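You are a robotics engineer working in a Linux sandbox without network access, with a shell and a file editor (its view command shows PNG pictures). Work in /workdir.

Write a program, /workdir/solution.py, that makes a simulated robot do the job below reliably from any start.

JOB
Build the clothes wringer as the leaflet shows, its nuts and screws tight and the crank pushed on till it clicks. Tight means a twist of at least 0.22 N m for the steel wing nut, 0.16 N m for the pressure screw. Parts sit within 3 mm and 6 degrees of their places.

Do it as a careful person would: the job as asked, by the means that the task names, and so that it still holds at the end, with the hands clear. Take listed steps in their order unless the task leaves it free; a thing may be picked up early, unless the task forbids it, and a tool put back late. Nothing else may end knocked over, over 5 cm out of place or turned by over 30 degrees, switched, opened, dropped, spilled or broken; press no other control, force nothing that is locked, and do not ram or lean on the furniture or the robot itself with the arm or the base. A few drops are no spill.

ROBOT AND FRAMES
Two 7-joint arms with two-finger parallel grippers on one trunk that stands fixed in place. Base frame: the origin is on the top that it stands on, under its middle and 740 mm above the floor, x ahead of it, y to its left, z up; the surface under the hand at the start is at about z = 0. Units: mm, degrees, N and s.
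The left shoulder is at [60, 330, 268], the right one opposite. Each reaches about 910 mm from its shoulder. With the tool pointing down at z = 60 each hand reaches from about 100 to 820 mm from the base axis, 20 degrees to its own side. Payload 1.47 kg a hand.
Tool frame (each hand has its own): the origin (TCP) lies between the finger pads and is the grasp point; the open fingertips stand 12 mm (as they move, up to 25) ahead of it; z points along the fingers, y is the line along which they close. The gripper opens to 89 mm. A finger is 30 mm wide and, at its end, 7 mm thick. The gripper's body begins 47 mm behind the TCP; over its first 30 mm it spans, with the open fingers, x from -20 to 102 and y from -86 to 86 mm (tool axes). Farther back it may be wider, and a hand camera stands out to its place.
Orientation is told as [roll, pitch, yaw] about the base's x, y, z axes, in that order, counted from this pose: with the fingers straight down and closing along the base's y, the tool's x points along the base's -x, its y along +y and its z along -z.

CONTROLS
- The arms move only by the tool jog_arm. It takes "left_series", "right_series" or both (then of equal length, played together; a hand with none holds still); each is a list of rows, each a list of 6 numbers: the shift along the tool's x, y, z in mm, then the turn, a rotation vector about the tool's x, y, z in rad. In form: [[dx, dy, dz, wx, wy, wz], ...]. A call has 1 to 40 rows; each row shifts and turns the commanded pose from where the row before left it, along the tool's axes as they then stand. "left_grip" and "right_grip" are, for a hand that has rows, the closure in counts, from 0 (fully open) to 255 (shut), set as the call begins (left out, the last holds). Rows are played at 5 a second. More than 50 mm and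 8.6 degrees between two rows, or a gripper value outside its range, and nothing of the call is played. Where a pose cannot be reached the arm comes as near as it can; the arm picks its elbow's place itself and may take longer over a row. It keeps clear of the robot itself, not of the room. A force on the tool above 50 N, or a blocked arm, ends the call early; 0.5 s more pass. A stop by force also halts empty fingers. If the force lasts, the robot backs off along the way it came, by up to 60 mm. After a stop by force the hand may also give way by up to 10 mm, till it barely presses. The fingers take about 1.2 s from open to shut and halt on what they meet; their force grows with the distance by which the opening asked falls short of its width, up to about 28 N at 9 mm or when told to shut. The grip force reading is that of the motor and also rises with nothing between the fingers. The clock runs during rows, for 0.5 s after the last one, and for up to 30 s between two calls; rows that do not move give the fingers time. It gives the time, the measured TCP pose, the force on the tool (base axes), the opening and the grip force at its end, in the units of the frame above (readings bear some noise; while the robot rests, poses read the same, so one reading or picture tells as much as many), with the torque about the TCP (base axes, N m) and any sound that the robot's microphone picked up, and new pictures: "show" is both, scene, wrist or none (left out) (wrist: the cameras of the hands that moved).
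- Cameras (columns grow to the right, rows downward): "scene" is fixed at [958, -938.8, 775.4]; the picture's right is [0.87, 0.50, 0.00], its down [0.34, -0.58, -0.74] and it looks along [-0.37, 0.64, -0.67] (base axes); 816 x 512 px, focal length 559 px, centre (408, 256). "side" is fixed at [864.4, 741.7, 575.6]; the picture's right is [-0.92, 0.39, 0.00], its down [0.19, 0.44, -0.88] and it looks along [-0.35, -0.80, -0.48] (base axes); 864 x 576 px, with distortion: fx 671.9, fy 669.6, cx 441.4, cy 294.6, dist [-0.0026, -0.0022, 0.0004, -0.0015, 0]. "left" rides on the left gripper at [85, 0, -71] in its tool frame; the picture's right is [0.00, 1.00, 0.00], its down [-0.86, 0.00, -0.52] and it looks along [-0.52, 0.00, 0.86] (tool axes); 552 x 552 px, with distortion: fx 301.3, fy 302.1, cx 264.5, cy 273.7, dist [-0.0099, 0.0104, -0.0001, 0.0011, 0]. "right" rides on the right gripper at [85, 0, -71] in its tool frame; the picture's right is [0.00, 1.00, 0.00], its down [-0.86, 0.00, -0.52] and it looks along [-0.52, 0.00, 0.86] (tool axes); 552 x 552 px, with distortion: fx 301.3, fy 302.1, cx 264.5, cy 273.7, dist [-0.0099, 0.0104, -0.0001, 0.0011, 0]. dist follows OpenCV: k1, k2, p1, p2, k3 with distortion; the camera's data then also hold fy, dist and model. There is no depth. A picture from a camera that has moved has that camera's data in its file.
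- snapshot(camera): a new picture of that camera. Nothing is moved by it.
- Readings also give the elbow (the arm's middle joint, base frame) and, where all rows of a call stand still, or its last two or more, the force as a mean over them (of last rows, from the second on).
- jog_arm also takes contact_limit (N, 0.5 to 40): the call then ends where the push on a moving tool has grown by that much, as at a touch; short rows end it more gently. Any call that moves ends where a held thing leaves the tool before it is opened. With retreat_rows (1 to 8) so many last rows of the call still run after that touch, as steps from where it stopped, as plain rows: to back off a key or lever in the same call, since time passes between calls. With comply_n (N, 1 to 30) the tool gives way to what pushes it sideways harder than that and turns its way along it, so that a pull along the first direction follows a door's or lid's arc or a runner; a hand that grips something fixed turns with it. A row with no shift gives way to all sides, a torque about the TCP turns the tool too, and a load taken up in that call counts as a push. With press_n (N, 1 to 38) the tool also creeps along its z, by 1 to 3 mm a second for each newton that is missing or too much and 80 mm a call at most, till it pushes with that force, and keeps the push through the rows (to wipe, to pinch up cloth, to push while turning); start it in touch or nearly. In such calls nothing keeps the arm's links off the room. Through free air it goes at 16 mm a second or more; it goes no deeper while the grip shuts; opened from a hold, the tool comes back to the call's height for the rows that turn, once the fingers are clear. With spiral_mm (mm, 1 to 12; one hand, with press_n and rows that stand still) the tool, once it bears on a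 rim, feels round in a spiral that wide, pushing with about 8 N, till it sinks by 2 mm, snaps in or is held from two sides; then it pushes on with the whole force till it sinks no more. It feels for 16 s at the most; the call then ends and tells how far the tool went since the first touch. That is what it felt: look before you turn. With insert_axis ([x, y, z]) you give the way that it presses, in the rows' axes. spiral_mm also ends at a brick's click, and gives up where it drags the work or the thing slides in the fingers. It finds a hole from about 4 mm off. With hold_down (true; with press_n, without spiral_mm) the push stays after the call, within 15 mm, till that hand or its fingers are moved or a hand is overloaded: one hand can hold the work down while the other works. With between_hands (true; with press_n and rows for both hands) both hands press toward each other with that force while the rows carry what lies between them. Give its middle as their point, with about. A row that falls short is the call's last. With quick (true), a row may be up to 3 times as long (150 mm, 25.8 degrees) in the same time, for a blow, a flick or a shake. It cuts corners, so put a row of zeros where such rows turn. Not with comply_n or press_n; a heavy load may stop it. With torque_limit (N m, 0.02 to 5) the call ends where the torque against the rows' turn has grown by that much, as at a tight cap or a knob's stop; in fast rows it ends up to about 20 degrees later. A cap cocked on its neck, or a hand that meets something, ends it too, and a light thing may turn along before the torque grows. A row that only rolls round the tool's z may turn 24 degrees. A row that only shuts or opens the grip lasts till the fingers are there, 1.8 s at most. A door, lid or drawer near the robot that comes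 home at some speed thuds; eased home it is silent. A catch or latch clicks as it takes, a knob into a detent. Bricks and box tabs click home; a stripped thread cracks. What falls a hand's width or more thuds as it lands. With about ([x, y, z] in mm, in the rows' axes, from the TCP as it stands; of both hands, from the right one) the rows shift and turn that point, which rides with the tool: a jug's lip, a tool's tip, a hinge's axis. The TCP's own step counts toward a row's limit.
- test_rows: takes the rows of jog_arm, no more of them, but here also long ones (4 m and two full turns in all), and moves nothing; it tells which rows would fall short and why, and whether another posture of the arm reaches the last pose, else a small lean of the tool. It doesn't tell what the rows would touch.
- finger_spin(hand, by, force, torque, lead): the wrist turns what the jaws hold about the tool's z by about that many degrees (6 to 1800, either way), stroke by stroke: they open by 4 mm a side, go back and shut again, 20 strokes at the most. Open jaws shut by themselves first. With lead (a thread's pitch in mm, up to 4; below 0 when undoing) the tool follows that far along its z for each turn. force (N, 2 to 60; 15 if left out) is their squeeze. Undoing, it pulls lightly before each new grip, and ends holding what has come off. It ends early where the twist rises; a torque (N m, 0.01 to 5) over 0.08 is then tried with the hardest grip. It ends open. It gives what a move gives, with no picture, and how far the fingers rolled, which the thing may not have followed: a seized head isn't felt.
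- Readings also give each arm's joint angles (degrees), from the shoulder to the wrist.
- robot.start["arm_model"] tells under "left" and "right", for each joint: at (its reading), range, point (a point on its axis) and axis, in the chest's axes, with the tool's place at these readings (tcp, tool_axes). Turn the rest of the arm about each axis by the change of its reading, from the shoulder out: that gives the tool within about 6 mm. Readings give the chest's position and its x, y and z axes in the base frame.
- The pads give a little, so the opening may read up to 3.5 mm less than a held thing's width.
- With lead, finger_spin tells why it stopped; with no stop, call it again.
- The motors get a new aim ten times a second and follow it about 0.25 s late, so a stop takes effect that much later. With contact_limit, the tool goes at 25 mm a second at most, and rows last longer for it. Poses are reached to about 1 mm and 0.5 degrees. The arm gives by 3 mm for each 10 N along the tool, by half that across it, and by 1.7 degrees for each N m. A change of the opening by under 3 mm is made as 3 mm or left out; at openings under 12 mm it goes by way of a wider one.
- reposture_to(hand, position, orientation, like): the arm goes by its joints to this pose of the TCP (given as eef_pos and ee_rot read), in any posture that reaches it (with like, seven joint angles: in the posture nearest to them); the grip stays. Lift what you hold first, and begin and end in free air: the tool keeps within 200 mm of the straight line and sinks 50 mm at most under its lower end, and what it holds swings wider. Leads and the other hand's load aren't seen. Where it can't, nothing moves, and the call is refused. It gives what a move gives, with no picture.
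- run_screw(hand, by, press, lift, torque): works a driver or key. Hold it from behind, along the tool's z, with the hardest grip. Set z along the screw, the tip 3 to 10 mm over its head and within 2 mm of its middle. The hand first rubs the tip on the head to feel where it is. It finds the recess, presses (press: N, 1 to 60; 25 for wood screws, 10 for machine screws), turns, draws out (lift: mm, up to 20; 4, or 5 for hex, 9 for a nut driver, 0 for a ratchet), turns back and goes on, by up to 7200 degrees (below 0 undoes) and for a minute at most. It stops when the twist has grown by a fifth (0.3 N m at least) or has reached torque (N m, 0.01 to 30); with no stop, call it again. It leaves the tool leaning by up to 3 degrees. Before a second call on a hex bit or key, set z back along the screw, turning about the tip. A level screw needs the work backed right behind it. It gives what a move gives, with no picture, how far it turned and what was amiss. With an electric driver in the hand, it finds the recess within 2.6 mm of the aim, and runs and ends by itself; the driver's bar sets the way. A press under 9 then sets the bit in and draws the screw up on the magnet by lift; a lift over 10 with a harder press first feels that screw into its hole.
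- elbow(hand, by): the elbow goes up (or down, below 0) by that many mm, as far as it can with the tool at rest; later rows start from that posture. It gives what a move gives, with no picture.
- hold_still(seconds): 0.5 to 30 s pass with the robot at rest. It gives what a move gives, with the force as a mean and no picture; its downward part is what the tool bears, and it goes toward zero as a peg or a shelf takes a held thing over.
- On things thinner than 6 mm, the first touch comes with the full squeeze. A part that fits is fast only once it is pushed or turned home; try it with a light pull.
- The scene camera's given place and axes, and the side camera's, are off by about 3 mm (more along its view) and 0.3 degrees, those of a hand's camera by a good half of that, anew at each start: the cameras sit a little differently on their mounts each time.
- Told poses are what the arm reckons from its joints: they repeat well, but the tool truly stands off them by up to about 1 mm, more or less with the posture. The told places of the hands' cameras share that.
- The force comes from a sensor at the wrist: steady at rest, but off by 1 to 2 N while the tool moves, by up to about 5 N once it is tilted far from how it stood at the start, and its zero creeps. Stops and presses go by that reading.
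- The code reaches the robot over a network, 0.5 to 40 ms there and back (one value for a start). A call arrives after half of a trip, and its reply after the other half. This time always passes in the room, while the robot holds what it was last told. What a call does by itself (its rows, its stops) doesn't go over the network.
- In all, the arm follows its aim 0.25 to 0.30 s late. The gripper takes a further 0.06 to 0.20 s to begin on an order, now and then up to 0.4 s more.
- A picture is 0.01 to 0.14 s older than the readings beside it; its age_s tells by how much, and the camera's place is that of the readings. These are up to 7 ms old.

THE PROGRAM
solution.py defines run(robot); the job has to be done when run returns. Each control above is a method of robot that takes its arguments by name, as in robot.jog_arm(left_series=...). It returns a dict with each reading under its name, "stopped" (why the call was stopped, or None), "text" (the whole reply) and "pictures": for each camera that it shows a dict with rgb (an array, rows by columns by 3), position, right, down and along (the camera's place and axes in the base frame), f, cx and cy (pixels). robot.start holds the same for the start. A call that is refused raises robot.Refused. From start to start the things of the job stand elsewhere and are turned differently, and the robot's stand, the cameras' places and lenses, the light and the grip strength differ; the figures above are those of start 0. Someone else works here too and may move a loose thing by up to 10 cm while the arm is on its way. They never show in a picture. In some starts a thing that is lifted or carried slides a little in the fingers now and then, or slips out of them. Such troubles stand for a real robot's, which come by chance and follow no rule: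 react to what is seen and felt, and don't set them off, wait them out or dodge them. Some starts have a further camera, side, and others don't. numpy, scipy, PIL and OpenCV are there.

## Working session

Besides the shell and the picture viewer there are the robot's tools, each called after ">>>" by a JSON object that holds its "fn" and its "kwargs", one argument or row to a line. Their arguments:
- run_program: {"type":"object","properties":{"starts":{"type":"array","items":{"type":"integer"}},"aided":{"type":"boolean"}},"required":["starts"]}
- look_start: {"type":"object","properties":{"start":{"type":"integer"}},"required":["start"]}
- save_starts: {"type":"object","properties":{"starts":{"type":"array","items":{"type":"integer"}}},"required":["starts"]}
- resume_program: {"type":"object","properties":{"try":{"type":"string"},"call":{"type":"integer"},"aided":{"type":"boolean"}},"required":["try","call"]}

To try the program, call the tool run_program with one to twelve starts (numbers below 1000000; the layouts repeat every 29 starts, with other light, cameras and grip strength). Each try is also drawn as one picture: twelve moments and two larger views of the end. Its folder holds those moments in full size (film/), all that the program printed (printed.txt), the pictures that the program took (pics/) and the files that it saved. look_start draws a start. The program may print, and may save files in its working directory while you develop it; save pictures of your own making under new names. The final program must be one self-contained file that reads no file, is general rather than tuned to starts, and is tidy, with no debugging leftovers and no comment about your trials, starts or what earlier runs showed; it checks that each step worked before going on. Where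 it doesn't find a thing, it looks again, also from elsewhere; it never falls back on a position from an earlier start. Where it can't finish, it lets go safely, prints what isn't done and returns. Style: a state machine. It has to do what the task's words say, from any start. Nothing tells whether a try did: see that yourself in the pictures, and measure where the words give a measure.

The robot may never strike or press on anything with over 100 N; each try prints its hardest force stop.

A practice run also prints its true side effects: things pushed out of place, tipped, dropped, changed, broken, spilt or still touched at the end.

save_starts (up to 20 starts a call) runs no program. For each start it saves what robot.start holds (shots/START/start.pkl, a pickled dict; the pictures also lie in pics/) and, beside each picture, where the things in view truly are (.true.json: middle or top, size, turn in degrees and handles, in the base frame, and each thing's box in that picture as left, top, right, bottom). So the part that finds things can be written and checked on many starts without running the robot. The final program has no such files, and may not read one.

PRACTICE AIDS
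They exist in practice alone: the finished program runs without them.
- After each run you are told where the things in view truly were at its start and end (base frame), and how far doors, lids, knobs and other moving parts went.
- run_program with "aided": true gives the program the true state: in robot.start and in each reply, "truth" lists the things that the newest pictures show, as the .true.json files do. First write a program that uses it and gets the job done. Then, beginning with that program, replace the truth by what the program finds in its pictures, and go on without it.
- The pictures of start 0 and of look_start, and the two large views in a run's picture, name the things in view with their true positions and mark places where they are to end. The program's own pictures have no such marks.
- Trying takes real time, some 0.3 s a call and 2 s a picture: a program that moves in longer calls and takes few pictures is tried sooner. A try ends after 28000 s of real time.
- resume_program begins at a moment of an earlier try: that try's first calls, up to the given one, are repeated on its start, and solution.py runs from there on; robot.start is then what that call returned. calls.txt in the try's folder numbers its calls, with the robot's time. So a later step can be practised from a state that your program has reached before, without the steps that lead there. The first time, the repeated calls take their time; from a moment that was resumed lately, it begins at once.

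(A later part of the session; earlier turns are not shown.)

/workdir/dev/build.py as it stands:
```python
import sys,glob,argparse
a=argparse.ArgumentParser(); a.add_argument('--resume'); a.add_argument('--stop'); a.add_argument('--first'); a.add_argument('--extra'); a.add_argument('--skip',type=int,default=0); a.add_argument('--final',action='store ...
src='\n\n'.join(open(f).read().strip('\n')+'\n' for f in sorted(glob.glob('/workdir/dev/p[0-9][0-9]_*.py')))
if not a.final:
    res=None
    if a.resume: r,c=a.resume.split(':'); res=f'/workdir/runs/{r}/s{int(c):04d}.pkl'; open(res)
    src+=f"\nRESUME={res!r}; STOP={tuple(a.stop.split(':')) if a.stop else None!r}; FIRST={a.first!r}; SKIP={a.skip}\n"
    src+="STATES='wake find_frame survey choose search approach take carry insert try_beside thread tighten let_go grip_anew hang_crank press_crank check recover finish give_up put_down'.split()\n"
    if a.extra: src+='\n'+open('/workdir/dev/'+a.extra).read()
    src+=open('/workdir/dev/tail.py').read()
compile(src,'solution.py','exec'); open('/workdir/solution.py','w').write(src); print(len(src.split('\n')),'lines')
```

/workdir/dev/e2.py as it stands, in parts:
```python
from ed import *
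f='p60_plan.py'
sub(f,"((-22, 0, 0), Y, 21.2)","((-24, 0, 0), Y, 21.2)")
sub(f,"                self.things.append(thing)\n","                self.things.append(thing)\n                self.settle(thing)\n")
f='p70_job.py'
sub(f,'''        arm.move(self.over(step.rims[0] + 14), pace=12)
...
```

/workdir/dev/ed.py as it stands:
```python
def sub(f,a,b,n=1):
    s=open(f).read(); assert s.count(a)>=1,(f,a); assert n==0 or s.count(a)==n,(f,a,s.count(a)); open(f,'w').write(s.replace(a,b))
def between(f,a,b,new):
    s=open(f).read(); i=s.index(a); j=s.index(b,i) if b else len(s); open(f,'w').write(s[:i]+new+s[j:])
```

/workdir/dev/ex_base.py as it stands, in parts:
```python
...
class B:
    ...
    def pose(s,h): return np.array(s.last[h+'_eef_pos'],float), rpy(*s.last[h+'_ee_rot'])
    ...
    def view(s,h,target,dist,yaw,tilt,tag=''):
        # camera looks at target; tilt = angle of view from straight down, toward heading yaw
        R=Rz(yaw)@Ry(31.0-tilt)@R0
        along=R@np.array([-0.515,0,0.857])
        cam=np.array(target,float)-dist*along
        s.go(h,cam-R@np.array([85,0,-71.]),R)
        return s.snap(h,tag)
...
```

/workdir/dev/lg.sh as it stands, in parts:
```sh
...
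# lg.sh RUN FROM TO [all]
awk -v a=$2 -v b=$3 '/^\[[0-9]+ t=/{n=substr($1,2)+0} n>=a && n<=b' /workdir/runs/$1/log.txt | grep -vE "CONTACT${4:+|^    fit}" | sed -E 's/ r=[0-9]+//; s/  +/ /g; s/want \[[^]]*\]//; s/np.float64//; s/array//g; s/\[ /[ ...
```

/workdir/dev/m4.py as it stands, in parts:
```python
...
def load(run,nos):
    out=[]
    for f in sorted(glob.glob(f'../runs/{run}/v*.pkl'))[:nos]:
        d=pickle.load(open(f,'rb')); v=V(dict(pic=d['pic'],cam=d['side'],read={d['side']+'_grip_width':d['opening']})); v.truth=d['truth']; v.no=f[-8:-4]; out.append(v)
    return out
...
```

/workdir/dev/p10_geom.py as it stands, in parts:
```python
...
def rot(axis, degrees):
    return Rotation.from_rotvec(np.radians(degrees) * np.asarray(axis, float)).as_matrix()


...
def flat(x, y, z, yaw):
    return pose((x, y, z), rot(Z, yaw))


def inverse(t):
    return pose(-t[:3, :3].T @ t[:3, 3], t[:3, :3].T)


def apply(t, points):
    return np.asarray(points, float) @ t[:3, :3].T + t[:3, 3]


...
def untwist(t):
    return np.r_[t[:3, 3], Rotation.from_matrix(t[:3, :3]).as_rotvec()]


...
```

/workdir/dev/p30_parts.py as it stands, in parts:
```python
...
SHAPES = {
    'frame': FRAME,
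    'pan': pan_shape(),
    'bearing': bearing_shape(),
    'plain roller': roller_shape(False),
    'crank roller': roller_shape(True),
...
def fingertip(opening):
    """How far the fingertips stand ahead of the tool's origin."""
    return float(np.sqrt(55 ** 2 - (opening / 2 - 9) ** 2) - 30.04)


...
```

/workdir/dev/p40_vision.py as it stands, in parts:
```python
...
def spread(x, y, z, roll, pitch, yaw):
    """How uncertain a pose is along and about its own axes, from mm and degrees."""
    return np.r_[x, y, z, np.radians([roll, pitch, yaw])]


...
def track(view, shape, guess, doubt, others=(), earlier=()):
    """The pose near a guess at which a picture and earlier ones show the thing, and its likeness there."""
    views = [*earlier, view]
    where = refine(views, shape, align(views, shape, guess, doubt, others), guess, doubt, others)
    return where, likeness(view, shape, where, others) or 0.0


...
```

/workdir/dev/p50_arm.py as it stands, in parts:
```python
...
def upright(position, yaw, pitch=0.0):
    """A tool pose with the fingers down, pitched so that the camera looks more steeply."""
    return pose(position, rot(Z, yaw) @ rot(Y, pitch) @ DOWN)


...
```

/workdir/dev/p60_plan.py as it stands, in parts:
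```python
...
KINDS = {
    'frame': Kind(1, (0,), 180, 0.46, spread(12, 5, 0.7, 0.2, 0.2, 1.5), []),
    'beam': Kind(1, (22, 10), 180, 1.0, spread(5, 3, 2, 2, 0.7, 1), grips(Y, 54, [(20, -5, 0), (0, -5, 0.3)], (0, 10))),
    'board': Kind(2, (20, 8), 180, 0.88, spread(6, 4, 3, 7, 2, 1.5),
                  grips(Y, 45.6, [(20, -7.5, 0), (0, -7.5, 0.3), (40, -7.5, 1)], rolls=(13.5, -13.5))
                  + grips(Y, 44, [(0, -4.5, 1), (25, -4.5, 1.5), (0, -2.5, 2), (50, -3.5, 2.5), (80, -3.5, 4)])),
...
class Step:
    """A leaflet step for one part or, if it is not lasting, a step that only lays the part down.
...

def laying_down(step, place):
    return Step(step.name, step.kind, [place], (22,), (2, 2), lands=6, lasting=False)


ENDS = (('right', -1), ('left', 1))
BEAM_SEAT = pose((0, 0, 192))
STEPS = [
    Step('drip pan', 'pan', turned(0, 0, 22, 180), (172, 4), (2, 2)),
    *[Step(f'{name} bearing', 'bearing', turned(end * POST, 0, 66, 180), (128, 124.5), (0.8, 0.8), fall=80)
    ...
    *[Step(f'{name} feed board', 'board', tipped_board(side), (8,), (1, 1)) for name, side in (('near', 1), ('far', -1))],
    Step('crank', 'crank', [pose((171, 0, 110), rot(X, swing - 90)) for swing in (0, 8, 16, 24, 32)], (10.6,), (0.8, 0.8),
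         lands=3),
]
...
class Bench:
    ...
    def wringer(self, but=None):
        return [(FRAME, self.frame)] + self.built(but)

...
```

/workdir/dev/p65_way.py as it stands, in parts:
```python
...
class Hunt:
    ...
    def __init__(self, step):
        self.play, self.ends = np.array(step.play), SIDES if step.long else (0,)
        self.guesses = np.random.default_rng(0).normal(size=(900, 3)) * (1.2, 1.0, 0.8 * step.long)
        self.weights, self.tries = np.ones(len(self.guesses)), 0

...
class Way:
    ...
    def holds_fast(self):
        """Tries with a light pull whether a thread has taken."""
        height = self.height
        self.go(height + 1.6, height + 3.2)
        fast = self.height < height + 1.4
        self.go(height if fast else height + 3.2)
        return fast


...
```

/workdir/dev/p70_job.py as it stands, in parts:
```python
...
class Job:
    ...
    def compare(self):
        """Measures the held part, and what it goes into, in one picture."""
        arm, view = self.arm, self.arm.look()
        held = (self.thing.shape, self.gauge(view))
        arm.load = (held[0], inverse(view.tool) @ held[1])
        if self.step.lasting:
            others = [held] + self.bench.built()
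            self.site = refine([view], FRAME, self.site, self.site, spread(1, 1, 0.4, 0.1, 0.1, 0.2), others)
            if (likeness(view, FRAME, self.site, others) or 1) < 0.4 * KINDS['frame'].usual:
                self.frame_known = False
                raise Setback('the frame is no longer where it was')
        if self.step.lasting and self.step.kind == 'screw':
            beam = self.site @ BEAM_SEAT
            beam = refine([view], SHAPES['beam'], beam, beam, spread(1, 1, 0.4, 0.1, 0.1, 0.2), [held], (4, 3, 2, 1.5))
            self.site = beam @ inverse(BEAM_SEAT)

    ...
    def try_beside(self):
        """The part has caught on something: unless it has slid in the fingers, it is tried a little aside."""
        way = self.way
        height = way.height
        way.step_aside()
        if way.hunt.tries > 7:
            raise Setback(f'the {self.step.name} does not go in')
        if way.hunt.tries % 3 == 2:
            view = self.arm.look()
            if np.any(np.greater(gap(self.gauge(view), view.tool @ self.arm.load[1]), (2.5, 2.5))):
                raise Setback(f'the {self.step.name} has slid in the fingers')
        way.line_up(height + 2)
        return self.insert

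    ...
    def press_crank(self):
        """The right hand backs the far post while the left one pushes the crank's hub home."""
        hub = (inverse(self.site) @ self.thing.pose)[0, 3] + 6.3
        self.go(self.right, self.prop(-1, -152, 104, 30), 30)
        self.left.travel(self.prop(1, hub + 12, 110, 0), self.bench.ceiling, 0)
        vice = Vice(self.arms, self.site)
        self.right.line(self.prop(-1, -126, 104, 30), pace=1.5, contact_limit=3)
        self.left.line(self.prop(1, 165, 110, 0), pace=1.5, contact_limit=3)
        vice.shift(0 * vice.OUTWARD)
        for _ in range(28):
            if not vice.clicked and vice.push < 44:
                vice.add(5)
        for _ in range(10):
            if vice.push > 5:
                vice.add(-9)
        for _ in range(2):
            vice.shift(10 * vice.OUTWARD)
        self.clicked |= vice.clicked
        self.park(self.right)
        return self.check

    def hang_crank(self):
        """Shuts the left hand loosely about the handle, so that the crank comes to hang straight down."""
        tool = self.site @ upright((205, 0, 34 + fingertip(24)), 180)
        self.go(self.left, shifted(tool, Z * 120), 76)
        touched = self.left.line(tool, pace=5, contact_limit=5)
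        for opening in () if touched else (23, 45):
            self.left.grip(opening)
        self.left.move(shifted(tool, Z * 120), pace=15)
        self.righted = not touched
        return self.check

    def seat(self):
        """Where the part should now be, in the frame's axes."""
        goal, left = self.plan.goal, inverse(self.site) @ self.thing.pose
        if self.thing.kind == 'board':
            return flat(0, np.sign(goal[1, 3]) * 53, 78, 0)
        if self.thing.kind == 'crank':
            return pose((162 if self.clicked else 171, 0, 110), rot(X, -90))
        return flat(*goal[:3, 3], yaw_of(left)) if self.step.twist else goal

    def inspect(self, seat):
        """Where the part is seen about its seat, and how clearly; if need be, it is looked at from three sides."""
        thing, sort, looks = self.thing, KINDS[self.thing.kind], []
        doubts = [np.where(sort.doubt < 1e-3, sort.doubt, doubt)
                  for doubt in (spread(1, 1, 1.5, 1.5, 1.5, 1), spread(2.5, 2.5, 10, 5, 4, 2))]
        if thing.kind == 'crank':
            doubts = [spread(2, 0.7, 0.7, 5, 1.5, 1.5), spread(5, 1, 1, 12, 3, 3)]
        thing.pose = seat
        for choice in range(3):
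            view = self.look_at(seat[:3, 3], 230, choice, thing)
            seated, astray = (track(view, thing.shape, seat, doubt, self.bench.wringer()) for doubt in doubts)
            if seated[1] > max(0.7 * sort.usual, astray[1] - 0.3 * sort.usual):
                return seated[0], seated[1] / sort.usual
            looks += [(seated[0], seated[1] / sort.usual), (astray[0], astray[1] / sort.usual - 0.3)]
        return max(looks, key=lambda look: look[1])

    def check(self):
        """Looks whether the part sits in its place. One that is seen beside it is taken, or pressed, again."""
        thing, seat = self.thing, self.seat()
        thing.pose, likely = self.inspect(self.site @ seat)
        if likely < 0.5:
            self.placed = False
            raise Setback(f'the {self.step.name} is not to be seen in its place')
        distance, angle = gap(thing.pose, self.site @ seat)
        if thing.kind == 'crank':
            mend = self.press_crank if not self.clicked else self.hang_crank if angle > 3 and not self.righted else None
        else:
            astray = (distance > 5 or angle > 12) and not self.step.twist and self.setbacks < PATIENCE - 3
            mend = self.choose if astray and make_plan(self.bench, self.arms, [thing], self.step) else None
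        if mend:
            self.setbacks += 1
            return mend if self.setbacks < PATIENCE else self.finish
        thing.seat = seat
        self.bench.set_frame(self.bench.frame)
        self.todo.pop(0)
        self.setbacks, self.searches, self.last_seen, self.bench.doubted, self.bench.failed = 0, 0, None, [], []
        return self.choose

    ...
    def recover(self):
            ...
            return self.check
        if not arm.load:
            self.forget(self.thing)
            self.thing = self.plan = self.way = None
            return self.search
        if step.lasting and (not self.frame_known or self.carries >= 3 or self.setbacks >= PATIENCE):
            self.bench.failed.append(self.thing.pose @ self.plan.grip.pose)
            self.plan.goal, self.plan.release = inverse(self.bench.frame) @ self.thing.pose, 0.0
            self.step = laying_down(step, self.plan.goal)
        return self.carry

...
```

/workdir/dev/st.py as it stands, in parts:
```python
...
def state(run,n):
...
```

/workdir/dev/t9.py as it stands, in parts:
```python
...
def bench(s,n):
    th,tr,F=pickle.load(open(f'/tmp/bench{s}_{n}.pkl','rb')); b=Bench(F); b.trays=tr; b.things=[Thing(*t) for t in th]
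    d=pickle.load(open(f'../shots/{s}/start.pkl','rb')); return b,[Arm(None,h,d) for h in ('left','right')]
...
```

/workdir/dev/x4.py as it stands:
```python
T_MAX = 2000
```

```bash
cd /workdir/dev; cat > t44.py <<'E'
from lib import *
import sys
pat=sys.argv[1] if len(sys.argv)>1 else '016'
for r in sorted(glob.glob(f'/workdir/runs/{pat}_start*')):
    fs=sorted(glob.glob(r+'/v*.pkl')); hist={}; fr=None
    for f in fs:
        d=pickle.load(open(f,'rb'))
        if not d['truth']: continue
        F=[t for t in d['truth'] if t['name']=='wringer frame']
        if F: fr=F[0]
        if fr is None: continue
        yaw=fr['yaw']%180; T=inverse(flat(*fr['centre'][:2],0,yaw))
        for t in d['truth']:
            p=apply(T,t['centre'])
            if t['name'] in('coil spring','saddle block') and p[2]>100 and p[2]<160:
                hist.setdefault((t['name'][:6],'L' if p[0]>0 else 'R'),[]).append((int(f[-8:-4]),d['state'][1],p,t.get('tilt')))
    print(os.path.basename(r))
    for k,h in sorted(hist.items()):
        def s(e): return '%-14s %s t%s'%((e[1] or '')[:14],(e[2]-(np.sign(e[2][0])*118,0,150 if k[0][0]=='c' else 136.3)).round(1),e[3])
        print('   ',k,s(h[min(1,len(h)-1)]),' | ',s(h[-1]))
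E
python t44.py 016; python t44.py 018 | grep -A4 start8
```

```text
016_start0
    ('coil s', 'L') pressure bar   [ 0.1 -2.2  1. ] t2  |  left wing nut  [ 0.2 -1.2 -0. ] t0
    ('coil s', 'R') left spring    [-1.1  2.3 -0. ] t1  |  left wing nut  [-1.1  2.3 -0. ] t0
    ('saddle', 'L') right spring   [ 0.2 -1.2  0.7] t3  |  left wing nut  [ 0.3 -0.3 -0.3] t0
    ('saddle', 'R') left saddle    [-1.2  1.3 -0.3] t3  |  left wing nut  [-0.2  1.2 -0.3] t0
016_start1
    ('coil s', 'L') pressure bar   [2.1 0.3 3. ] t3  |  left wing nut  [ 1.2  0.2 -0. ] t1
    ('coil s', 'R') left spring    [-0.  -2.2 -0. ] t3  |  left wing nut  [-0.1 -1.2 -0. ] t1
    ('saddle', 'L') right spring   [0.2 0.2 2.7] t2  |  left wing nut  [ 0.2  0.2 -0.3] t1
    ('saddle', 'R') left saddle    [-0.2 -0.2 -0.3] t3  |  left wing nut  [-0.2 -0.2 -0.3] t1
016_start14
    ('coil s', 'L') pressure bar   [ 1.1  1.8 -0. ] t1  |  crank          [-0.9  0.9 -0. ] t1
    ('coil s', 'R') right spring   [-1.1 -1.8 -0. ] t3  |  crank          [-2.1 -0.8 -0. ] t1
    ('saddle', 'L') right spring   [ 1.  -1.2 -0.3] t3  |  crank          [-0.9 -0.1 -0.3] t1
    ('saddle', 'R') left saddle    [-0.1  0.1 -0.3] t0  |  crank          [-1.1  0.2 -0.3] t1
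016_start2
    ('coil s', 'L') pressure bar   [-0.9  2.   0. ] t3  |  top beam       [0.1 1.9 0. ] t2
    ('coil s', 'R') left spring    [-1.   0.1  1. ] t3  |  top beam       [-1.   0.1  1. ] t3
    ('saddle', 'L') right spring   [-1.  -0.  -0.3] t3  |  top beam       [ 0.  -0.1 -0.3] t2
    ('saddle', 'R') left saddle    [-1.   1.1  0.7] t3  |  top beam       [-1.   1.1  0.7] t3
016_start23
    ('coil s', 'L') pressure bar   [ 1.  -0.9  1. ] t1  |  crank          [ 0.  -0.9  0. ] t1
    ('coil s', 'R') right spring   [-1.1  2.9  0. ] t1  |  crank          [-1.1  1.9  0. ] t1
    ('saddle', 'L') right spring   [ 0.  -0.9  0.7] t1  |  crank          [ 0.  -0.9 -0.3] t1
    ('saddle', 'R') left saddle    [-1.  -1.2 -0.3] t1  |  crank          [-1.   0.9 -0.3] t1
016_start26
    ('coil s', 'L') pressure bar   [1.1 0.2 0. ] t3  |  crank          [1.  1.2 0. ] t1
    ('coil s', 'R') right spring   [0.9 0.9 0. ] t2  |  crank          [0.9 0.9 0. ] t1
    ('saddle', 'L') right spring   [ 0.1  0.1 -0.3] t0  |  crank          [ 0.1  0.1 -0.3] t1
    ('saddle', 'R') left saddle    [-0.1  0.9 -0.3] t1  |  crank          [-0.1  0.9 -0.3] t1
016_start3
    ('coil s', 'L') pressure bar   [0.  0.1 0. ] t2  |  crank          [-0.   1.1  0. ] t0
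    ('coil s', 'R') left spring    [-2.  -1.1  1. ] t5  |  crank          [-2.  -0.1  0. ] t0
    ('saddle', 'L') right spring   [ 0.   0.1 -0.3] t2  |  crank          [-0.   1.1 -0.3] t0
    ('saddle', 'R') left saddle    [-0.  -0.1  0.7] t5  |  crank          [-1.  -0.1 -0.3] t0
016_start4
    ('coil s', 'L') pressure bar   [-0.  -2.1  0. ] t3  |  left wing nut  [-1. -1.  0.] t1
    ('coil s', 'R') right spring   [ 0.9 -2.   0. ] t3  |  left wing nut  [-0.  -0.9  0. ] t1
    ('saddle', 'L') right spring   [-0.  -1.1 -0.3] t0  |  left wing nut  [-1.  -0.  -0.3] t1
    ('saddle', 'R') left saddle    [ 0.   1.1 -0.3] t0  |  left wing nut  [-0.   0.1 -0.3] t1
016_start5
    ('coil s', 'L') left spring    [ 0.1 -0.9  1. ] t5  |  left wing nut  [-0.9 -0.9  0. ] t2
    ('coil s', 'R') left spring    [-2.1 -0.2  0. ] t1  |  left wing nut  [-2.1 -0.2  0. ] t2
    ('saddle', 'L') right spring   [ 0.1 -0.9  0.7] t3  |  left wing nut  [ 0.1 -0.9 -0.3] t2
    ('saddle', 'R') left saddle    [-0.1 -0.1 -0.3] t1  |  left wing nut  [-1.1 -0.2 -0.3] t2
016_start7
    ('coil s', 'L') left spring    [ 1.1 -0.2  1. ] t1  |  left wing nut  [ 1.1  0.8 -0. ] t1
    ('coil s', 'R') left spring    [-1.   1.2 -0. ] t2  |  left wing nut  [-1.   1.2 -0. ] t1
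    ('saddle', 'L') right spring   [1.1 0.8 0.7] t4  |  left wing nut  [ 1.1  0.8 -0.3] t1
    ('saddle', 'R') left saddle    [-0.   1.1 -0.3] t1  |  left wing nut  [-0.   1.1 -0.3] t1
016_start8
    ('coil s', 'R') right spring   [ 1.9 -1.1 -0. ] t2  |  left spring    [ 1.9 -1.1 -0. ] t2
    ('saddle', 'L') right spring   [ 1.2  0.2 -0.3] t3  |  left spring    [ 1.2  0.2 -0.3] t3
    ('saddle', 'R') left saddle    [ 0.8 -0.1 -0.3] t2  |  left spring    [ 0.8 -0.1 -0.3] t2
016_start9
    ('coil s', 'L') pressure bar   [1. 0. 0.] t2  |  crank          [0. 1. 0.] t0
    ('coil s', 'R') right spring   [1. 3. 0.] t2  |  crank          [0. 2. 0.] t0
    ('saddle', 'L') right spring   [0.  0.  0.7] t2  |  crank          [ 0.   1.  -0.3] t0
    ('saddle', 'R') left saddle    [ 1.   1.  -0.3] t1  |  crank          [ 0.   1.  -0.3] t0
018_start8
    ('coil s', 'L') left spring    [1.1 1.2 2. ] t5  |  left spring    [1.1 1.2 2. ] t5
    ('coil s', 'R') left spring    [-0.3  2.8 -0. ] t3  |  left spring    [-0.3  2.8 -0. ] t4
    ('saddle', 'L') right spring   [1.2 0.2 1.7] t5  |  left spring    [1.2 0.2 1.7] t5
    ('saddle', 'R') left saddle    [-0.2 -0.2 -0.3] t0  |  left spring    [-0.2  0.8 -0.3] t4
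```

```bash
cd /workdir/dev; cat > t45.py <<'E'
import re,glob,collections,numpy as np
D=collections.defaultdict(list)
for f in sorted(glob.glob('/workdir/runs/01[68]_start*/log.txt')):
    cur=None
    for l in open(f):
        m=re.match(r'\[\d+ t=.*?\] (\w+): ([a-z ]+)',l)
        if m: cur=(m[1],m[2].strip().split()[-1] if m[2].strip() else ''); k=0
        m=re.match(r'\s+fit v\d+ frame d .* like (\S+)',l)
        if m and cur and cur[0]=='carry':
            D[cur[1],k].append(float(m[1])); k+=1
for k,v in sorted(D.items()):
    v=np.array(v); s=np.sort(v[v>-.99]); print(k,len(v),'none',(v<-.99).sum(),s[:4],np.median(s) if len(s) else None)
E
python t45.py
```

```text
('bar', 0) 11 none 0 [0.4  0.46 0.48 0.48] 0.5
('bar', 1) 11 none 0 [0.37 0.37 0.38 0.41] 0.42
('beam', 0) 13 none 10 [0.33 0.51 0.59] 0.51
('beam', 1) 13 none 13 [] None
('bearing', 0) 32 none 0 [0.52 0.53 0.53 0.55] 0.58
('bearing', 1) 32 none 0 [0.52 0.54 0.54 0.55] 0.58
('board', 0) 30 none 0 [0.21 0.25 0.25 0.27] 0.365
('board', 1) 30 none 0 [0.16 0.19 0.19 0.23] 0.355
('crank', 0) 8 none 0 [0.3  0.36 0.38 0.39] 0.395
('crank', 1) 8 none 0 [0.33 0.33 0.34 0.36] 0.42
('nut', 0) 25 none 0 [0.21 0.23 0.25 0.25] 0.31
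('nut', 1) 25 none 0 [0.22 0.23 0.28 0.29] 0.35
('pan', 0) 15 none 0 [-0.02  0.39  0.44  0.44] 0.51
('pan', 1) 14 none 13 [0.38] 0.38
('roller', 0) 33 none 0 [0.4  0.4  0.43 0.43] 0.5
('roller', 1) 33 none 0 [0.28 0.3  0.32 0.33] 0.4
('saddle', 0) 26 none 0 [0.43 0.44 0.44 0.46] 0.555
('saddle', 1) 26 none 0 [0.46 0.46 0.47 0.48] 0.525
('screw', 0) 30 none 0 [0.19 0.23 0.23 0.25] 0.375
('screw', 1) 30 none 0 [0.25 0.26 0.26 0.26] 0.4
('spring', 0) 25 none 0 [0.47 0.47 0.47 0.47] 0.5
('spring', 1) 25 none 0 [0.46 0.48 0.48 0.48] 0.54
```

```bash
cd /workdir/dev; cat > e1.py <<'E'
from ed import *
sub('p65_way.py',"np.random.default_rng(0).normal(size=(900, 3))","np.random.default_rng(0).standard_t(4, size=(900, 3))")
sub('p65_way.py',"fast = self.height < height + 1.4","fast = self.force[2] < -1.3 or self.height < height + 1")
sub('p70_job.py',"if way.hunt.tries > 7:","if way.hunt.tries > 9:")
sub('p70_job.py',"< 0.4 * KINDS['frame'].usual","< 0.28 * KINDS['frame'].usual")
sub('p60_plan.py',"""    Step('crank', 'crank', [pose((171, 0, 110), rot(X, swing - 90)) for swing in (0, 8, 16, 24, 32)], (10.6,), (0.8, 0.8),
         lands=3),""","""    Step('crank', 'crank', [crank_at(CRANK_ON, swing) for swing in range(0, 33, 8)], (14.6, 11), (0.9, 0.9), lands=4),""")
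sub('p60_plan.py',"""def laying_down(step, place):""","""def crank_at(x, swing=0):
    return pose((x, 0, 110), rot(X, swing - 90))


def laying_down(step, place):""")
sub('p60_plan.py',"BEAM_SEAT = pose((0, 0, 192))\n","BEAM_SEAT = pose((0, 0, 192))\nCRANK_ON, CRANK_HOME = 167.0, 162.0\n")
sub('p70_job.py',"return pose((162 if self.clicked else 171, 0, 110), rot(X, -90))","return crank_at(CRANK_HOME if self.clicked else CRANK_ON)")
sub('p70_job.py',"doubts = [spread(2, 0.7, 0.7, 5, 1.5, 1.5), spread(5, 1, 1, 12, 3, 3)]","doubts = [spread(2, 0.8, 0.8, 8, 2.5, 2.5), spread(4, 1.5, 1.5, 14, 6, 6)]")
sub('p70_job.py',"mend = self.press_crank if not self.clicked else self.hang_crank if angle > 3 and not self.righted else None","mend = self.hang_crank if angle > 3 and not self.righted else None if self.clicked else self.press_crank")
sub('p70_job.py',"        self.clicked |= vice.clicked\n","        self.clicked, self.righted = vice.clicked, False\n")
sub('p70_job.py',"upright((205, 0, 34 + fingertip(24)), 180)","upright((208, 0, 34 + fingertip(24)), 180)")
sub('p70_job.py',"""            self.step = laying_down(step, self.plan.goal)
""","""            self.step, self.frame_known = laying_down(step, self.plan.goal), False
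""")
E
python e1.py; cat > t46.py <<'E'
from st import *
for run,n,nos,x in (('018_start6',255,(257,259,261),171),('018_start4',195,(197,),171),('018_start4',224,(226,233),162),('018_start26',280,(282,),171),('018_start26',309,(313,),162)):
    j=state(run,n); seat=j.site@crank_at(x)
    for no in nos:
        v=view(run,no)
        for d in [spread(2, 0.8, 0.8, 8, 2.5, 2.5), spread(4, 1.5, 1.5, 14, 6, 6)]:
            w,l=track(v,SHAPES['crank'],seat,d,j.bench.wringer()); print(run,no,untwist(inverse(seat)@w)*[1,1,1,57.3,57.3,57.3],round(l/.6,2))
E
python t46.py
```

```text
018_start6 257 [4.04 0.28 0.17 0.67 0.7  2.44] 0.31
018_start6 257 [ 3.86 -0.18  0.23 16.77 10.46  8.61] 0.75
018_start6 259 [ 3.36  0.7   0.04 16.79 -1.39  5.4 ] 0.5
018_start6 259 [ 4.2  -0.25 -0.96 16.84 10.16  7.07] 0.87
018_start6 261 [-3.    0.09 -0.48 12.33 -0.25  3.16] 0.44
018_start6 261 [ 2.54  1.15 -1.55 17.18 10.53  8.69] 1.04
018_start4 197 [ 0.55  0.13  1.18  8.84 -1.26  3.68] 0.86
018_start4 197 [ 0.86 -0.44  0.9   8.92 -1.41  4.18] 0.84
018_start4 226 [-0.1  -0.52  1.14  3.73 -0.1  -0.74] 0.81
018_start4 226 [ 0.42 -1.45  0.63  3.51 -0.45 -1.65] 0.77
018_start4 233 [ 0.04 -0.18  0.93  3.68 -0.14 -0.9 ] 0.78
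018_start4 233 [ 0.25 -1.08  1.07  3.19 -0.34 -1.19] 0.78
018_start26 282 [-1.11  0.44  0.39  7.1   4.36  4.6 ] 0.85
018_start26 282 [-0.74  0.11  0.4   7.32  5.65  5.49] 0.85
018_start26 313 [-1.42 -0.12  0.31  2.69  0.26 -0.88] 0.89
018_start26 313 [-1.47 -0.16  0.52  2.53  0.31 -0.92] 0.9
```

```bash
cd /workdir/runs; for r in 009_* 011_* 012_* 016_* 018_*; do n=$(grep -c "Setback" $r/log.txt); if [ "$n" != 0 ]; then echo "== $r"; awk '/^\[[0-9]+ t=/{s=$0} /Setback/{print "   ", substr(s,1,60), "|", substr($0,1,110)}' $r/log.txt | sed -E 's/ r=[0-9]+//' | head -12; fi; done 2>/dev/null | cut -c1-170
```

```text
== 009_start1
== 009_start10
== 009_start14
== 009_start15
== 009_start16
== 009_start22
== 009_start23
== 009_start26
== 009_start5
== 009_start6
== 009_start7
== 009_start8
== 012_start0
    [56 t=124] carry: right bearing (33.2, array([-0.3 ,   | Setback: the right arm did not arrive: stopped in row 4 (right hand): the held thing left the tool; the comma
== 012_start14
    [26 t=61] approach: near feed board ('left', array([ 0 | Setback: the board is no longer where it was
    [40 t=82] take: near feed board  | Setback: the fingers shut to 19.8 mm on the board
== 012_start15
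    [41 t=88] insert: top beam  | Setback: the part sticks on its way in
    [169 t=262] try_beside: right pressure screw  | Setback: the right pressure screw has slid in the fingers
    [192 t=304] try_beside: right pressure screw  | Setback: the right pressure screw has slid in the fingers
== 012_start23
    [42 t=91] insert: top beam  | Setback: the part sticks on its way in
    [176 t=264] insert: right wing nut  | Setback: the part sticks on its way in
    [293 t=432] insert: right wing nut  | Setback: the part sticks on its way in
== 012_start26
    [149 t=272] press_crank: crank  | Setback: the crank does not click
== 012_start5
    [176 t=310] press_crank: crank  | Setback: the crank does not click
== 012_start6
    [154 t=269] press_crank: crank  | Setback: the crank does not click
== 012_start7
    [216 t=369] approach: left spring ('right', array([ 0 | Setback: the spring is no longer where it was
== 012_start8
    [144 t=273] press_crank: crank  | Setback: the crank does not click
== 016_start0
    [191 t=285] try_beside: drip pan  | Setback: the drip pan does not go in
    [196 t=301] carry: drip pan (50.0, array([-0.5 ,  0.2 | Setback: the frame is no longer where it was
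    [232 t=370] approach: drip pan ('right', array([-22.  | Setback: the pan is no longer where it was
    [436 t=715] try_beside: crank roller  | Setback: the crank roller does not go in
    [807 t=1441] try_beside: right pressure screw  | Setback: the right pressure screw has slid in the fingers
    [840 t=1479] try_beside: right pressure screw  | Setback: the right pressure screw has slid in the fingers
    [982 t=1810] take: near feed board  | Setback: the fingers shut to 4.8 mm on the board
== 016_start1
    [478 t=949] thread: right pressure screw  | Setback: stopped in row 8 (right hand): the force on the tool passed its limit at 50 N (the readings are from 
    [479 t=951] recover: right pressure screw  | Setback: row 1 steps farther than a row can; nothing moved
    [481 t=952] recover: right pressure screw  | Setback: row 1 steps farther than a row can; nothing moved
    [483 t=953] recover: right pressure screw  | Setback: row 1 steps farther than a row can; nothing moved
    [485 t=954] recover: right pressure screw  | Setback: row 1 steps farther than a row can; nothing moved
    [487 t=955] recover: right pressure screw  | Setback: row 1 steps farther than a row can; nothing moved
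    [489 t=957] recover: right pressure screw  | Setback: row 1 steps farther than a row can; nothing moved
    [491 t=958] recover: right pressure screw  | Setback: row 1 steps farther than a row can; nothing moved
    [493 t=959] recover: right pressure screw  | Setback: row 1 steps farther than a row can; nothing moved
    [495 t=960] recover: right pressure screw  | Setback: row 1 steps farther than a row can; nothing moved
== 016_start14
    [238 t=452] approach: left spring ('right', array([ 0 | Setback: the spring is no longer where it was
    [638 t=1302] take: far feed board  | Setback: the fingers shut to 0.0 mm on the board
== 016_start2
    [369 t=667] try_beside: right wing nut  | Setback: the right wing nut does not go in
    [384 t=684] try_beside: right wing nut  | Setback: the right wing nut has slid in the fingers
    [427 t=732] try_beside: right wing nut  | Setback: the right wing nut has slid in the fingers
    [429 t=733] recover: right wing nut  | Setback: the right arm was stopped: stopped in row 3 (right hand): the held thing left the tool; the commanded
    [436 t=743] approach: right wing nut ('right', array( | Setback: the right arm did not arrive: stopped in row 12 (right hand): the force on the tool passed its limit 
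    [441 t=752] search: right wing nut  | Setback: the right arm did not arrive: stopped in row 9 (right hand): the force on the tool passed its limit a
    [442 t=755] search: right wing nut  | Setback: the right arm did not arrive: stopped in row 9 (right hand): the force on the tool passed its limit a
== 016_start23
    [59 t=139] carry: right bearing (33.2, array([ 0.2 , - | Setback: the right arm did not arrive: stopped in row 5 (right hand): the held thing left the tool; the comma
    [472 t=956] try_beside: right pressure screw  | Setback: the right pressure screw has slid in the fingers
    [561 t=1060] try_beside: right pressure screw  | Setback: the right pressure screw does not go in
    [654 t=1168] try_beside: right pressure screw  | Setback: the right pressure screw does not go in
    [892 t=1645] take: near feed board  | Setback: the fingers shut to 3.2 mm on the board
    [905 t=1672] take: near feed board  | Setback: the fingers shut to 0.0 mm on the board
    [918 t=1700] take: near feed board  | Setback: the fingers shut to 0.0 mm on the board
    [930 t=1723] take: near feed board  | Setback: the fingers shut to 0.0 mm on the board
    [943 t=1745] take: near feed board  | Setback: the fingers shut to 0.0 mm on the board
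    [955 t=1768] take: near feed board  | Setback: the fingers shut to 0.0 mm on the board
    [989 t=1832] take: far feed board  | Setback: the fingers shut to 0.0 mm on the board
    [1001 t=1852] take: far feed board  | Setback: the fingers shut to 0.0 mm on the board
== 016_start26
    [54 t=126] try_beside: drip pan  | Setback: the drip pan has slid in the fingers
    [606 t=1254] take: near feed board  | Setback: the fingers shut to 0.0 mm on the board
    [666 t=1352] take: far feed board  | Setback: the fingers shut to 0.0 mm on the board
== 016_start3
    [35 t=96] take: drip pan  | Setback: the fingers met something beside the pan
    [186 t=373] approach: left saddle ('right', array([ 0 | Setback: the saddle is no longer where it was
    [600 t=1256] take: near feed board  | Setback: the fingers shut to 29.3 mm on the board
    [691 t=1415] carry: far feed board (45.5, array([ 0.3 | Setback: the right arm did not arrive: stopped in row 4 (right hand): the held thing left the tool; the comman
    [701 t=1428] take: far feed board  | Setback: the fingers met something beside the board
    [714 t=1446] take: far feed board  | Setback: the right arm was stopped: stopped in row 4 (right hand): the held thing left the tool; the commanded
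== 016_start4
    [519 t=1064] try_beside: left pressure screw  | Setback: the left pressure screw has slid in the fingers
    [622 t=1284] carry: far feed board (44.0, array([ 0.  | Setback: the right arm did not arrive: stopped in row 17 (right hand): the held thing left the tool; the comma
    [637 t=1312] take: far feed board  | Setback: the fingers shut to 2.0 mm on the board
== 016_start5
    [607 t=1241] take: near feed board  | Setback: the fingers shut to 27.9 mm on the board
    [642 t=1310] take: near feed board  | Setback: the fingers shut to 26.9 mm on the board
    [674 t=1361] take: near feed board  | Setback: the fingers shut to 24.8 mm on the board
    [686 t=1385] take: near feed board  | Setback: the fingers shut to 0.0 mm on the board
    [761 t=1503] take: far feed board  | Setback: the fingers met something beside the board
    [772 t=1518] take: far feed board  | Setback: the fingers met something beside the board
    [783 t=1533] take: far feed board  | Setback: the fingers met something beside the board
    [794 t=1548] take: far feed board  | Setback: the fingers met something beside the board
    [805 t=1563] take: far feed board  | Setback: the fingers met something beside the board
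    [816 t=1578] take: far feed board  | Setback: the fingers met something beside the board
    [827 t=1593] take: far feed board  | Setback: the fingers met something beside the board
== 016_start7
    [59 t=144] carry: right bearing (32.8, array([-0.4 ,   | Setback: the right arm did not arrive: stopped in row 7 (right hand): the held thing left the tool; the comma
    [320 t=608] take: right wing nut  | Setback: the right arm was stopped: stopped in row 4 (right hand): the held thing left the tool; the commanded
== 016_start9
    [498 t=1027] try_beside: left pressure screw  | Setback: the left pressure screw has slid in the fingers
    [549 t=1087] try_beside: left pressure screw  | Setback: the left pressure screw has slid in the fingers
    [641 t=1192] try_beside: left pressure screw  | Setback: the left pressure screw does not go in
    [728 t=1382] take: near feed board  | Setback: the fingers shut to 26.4 mm on the board
    [760 t=1434] take: near feed board  | Setback: the fingers shut to 0.0 mm on the board
    [886 t=1641] check: crank  | Setback: the crank is not to be seen in its place
== 018_start26
    [128 t=260] carry: near feed board (45.5, array([ 0.3 | Setback: the frame is no longer where it was
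== 018_start6
    [191 t=333] try_beside: crank  | Setback: the crank does not go in
    [255 t=412] check: crank  | Setback: the crank is not to be seen in its place
```

```bash
cd /workdir/dev; python build.py; timeout 550 python fake.py 1 2>&1 | tail -5; python build.py --extra x4.py
```

```text
2122 lines
END ('finish', None) calls 536 t 977.9000000000677 real 56
2124 lines
```

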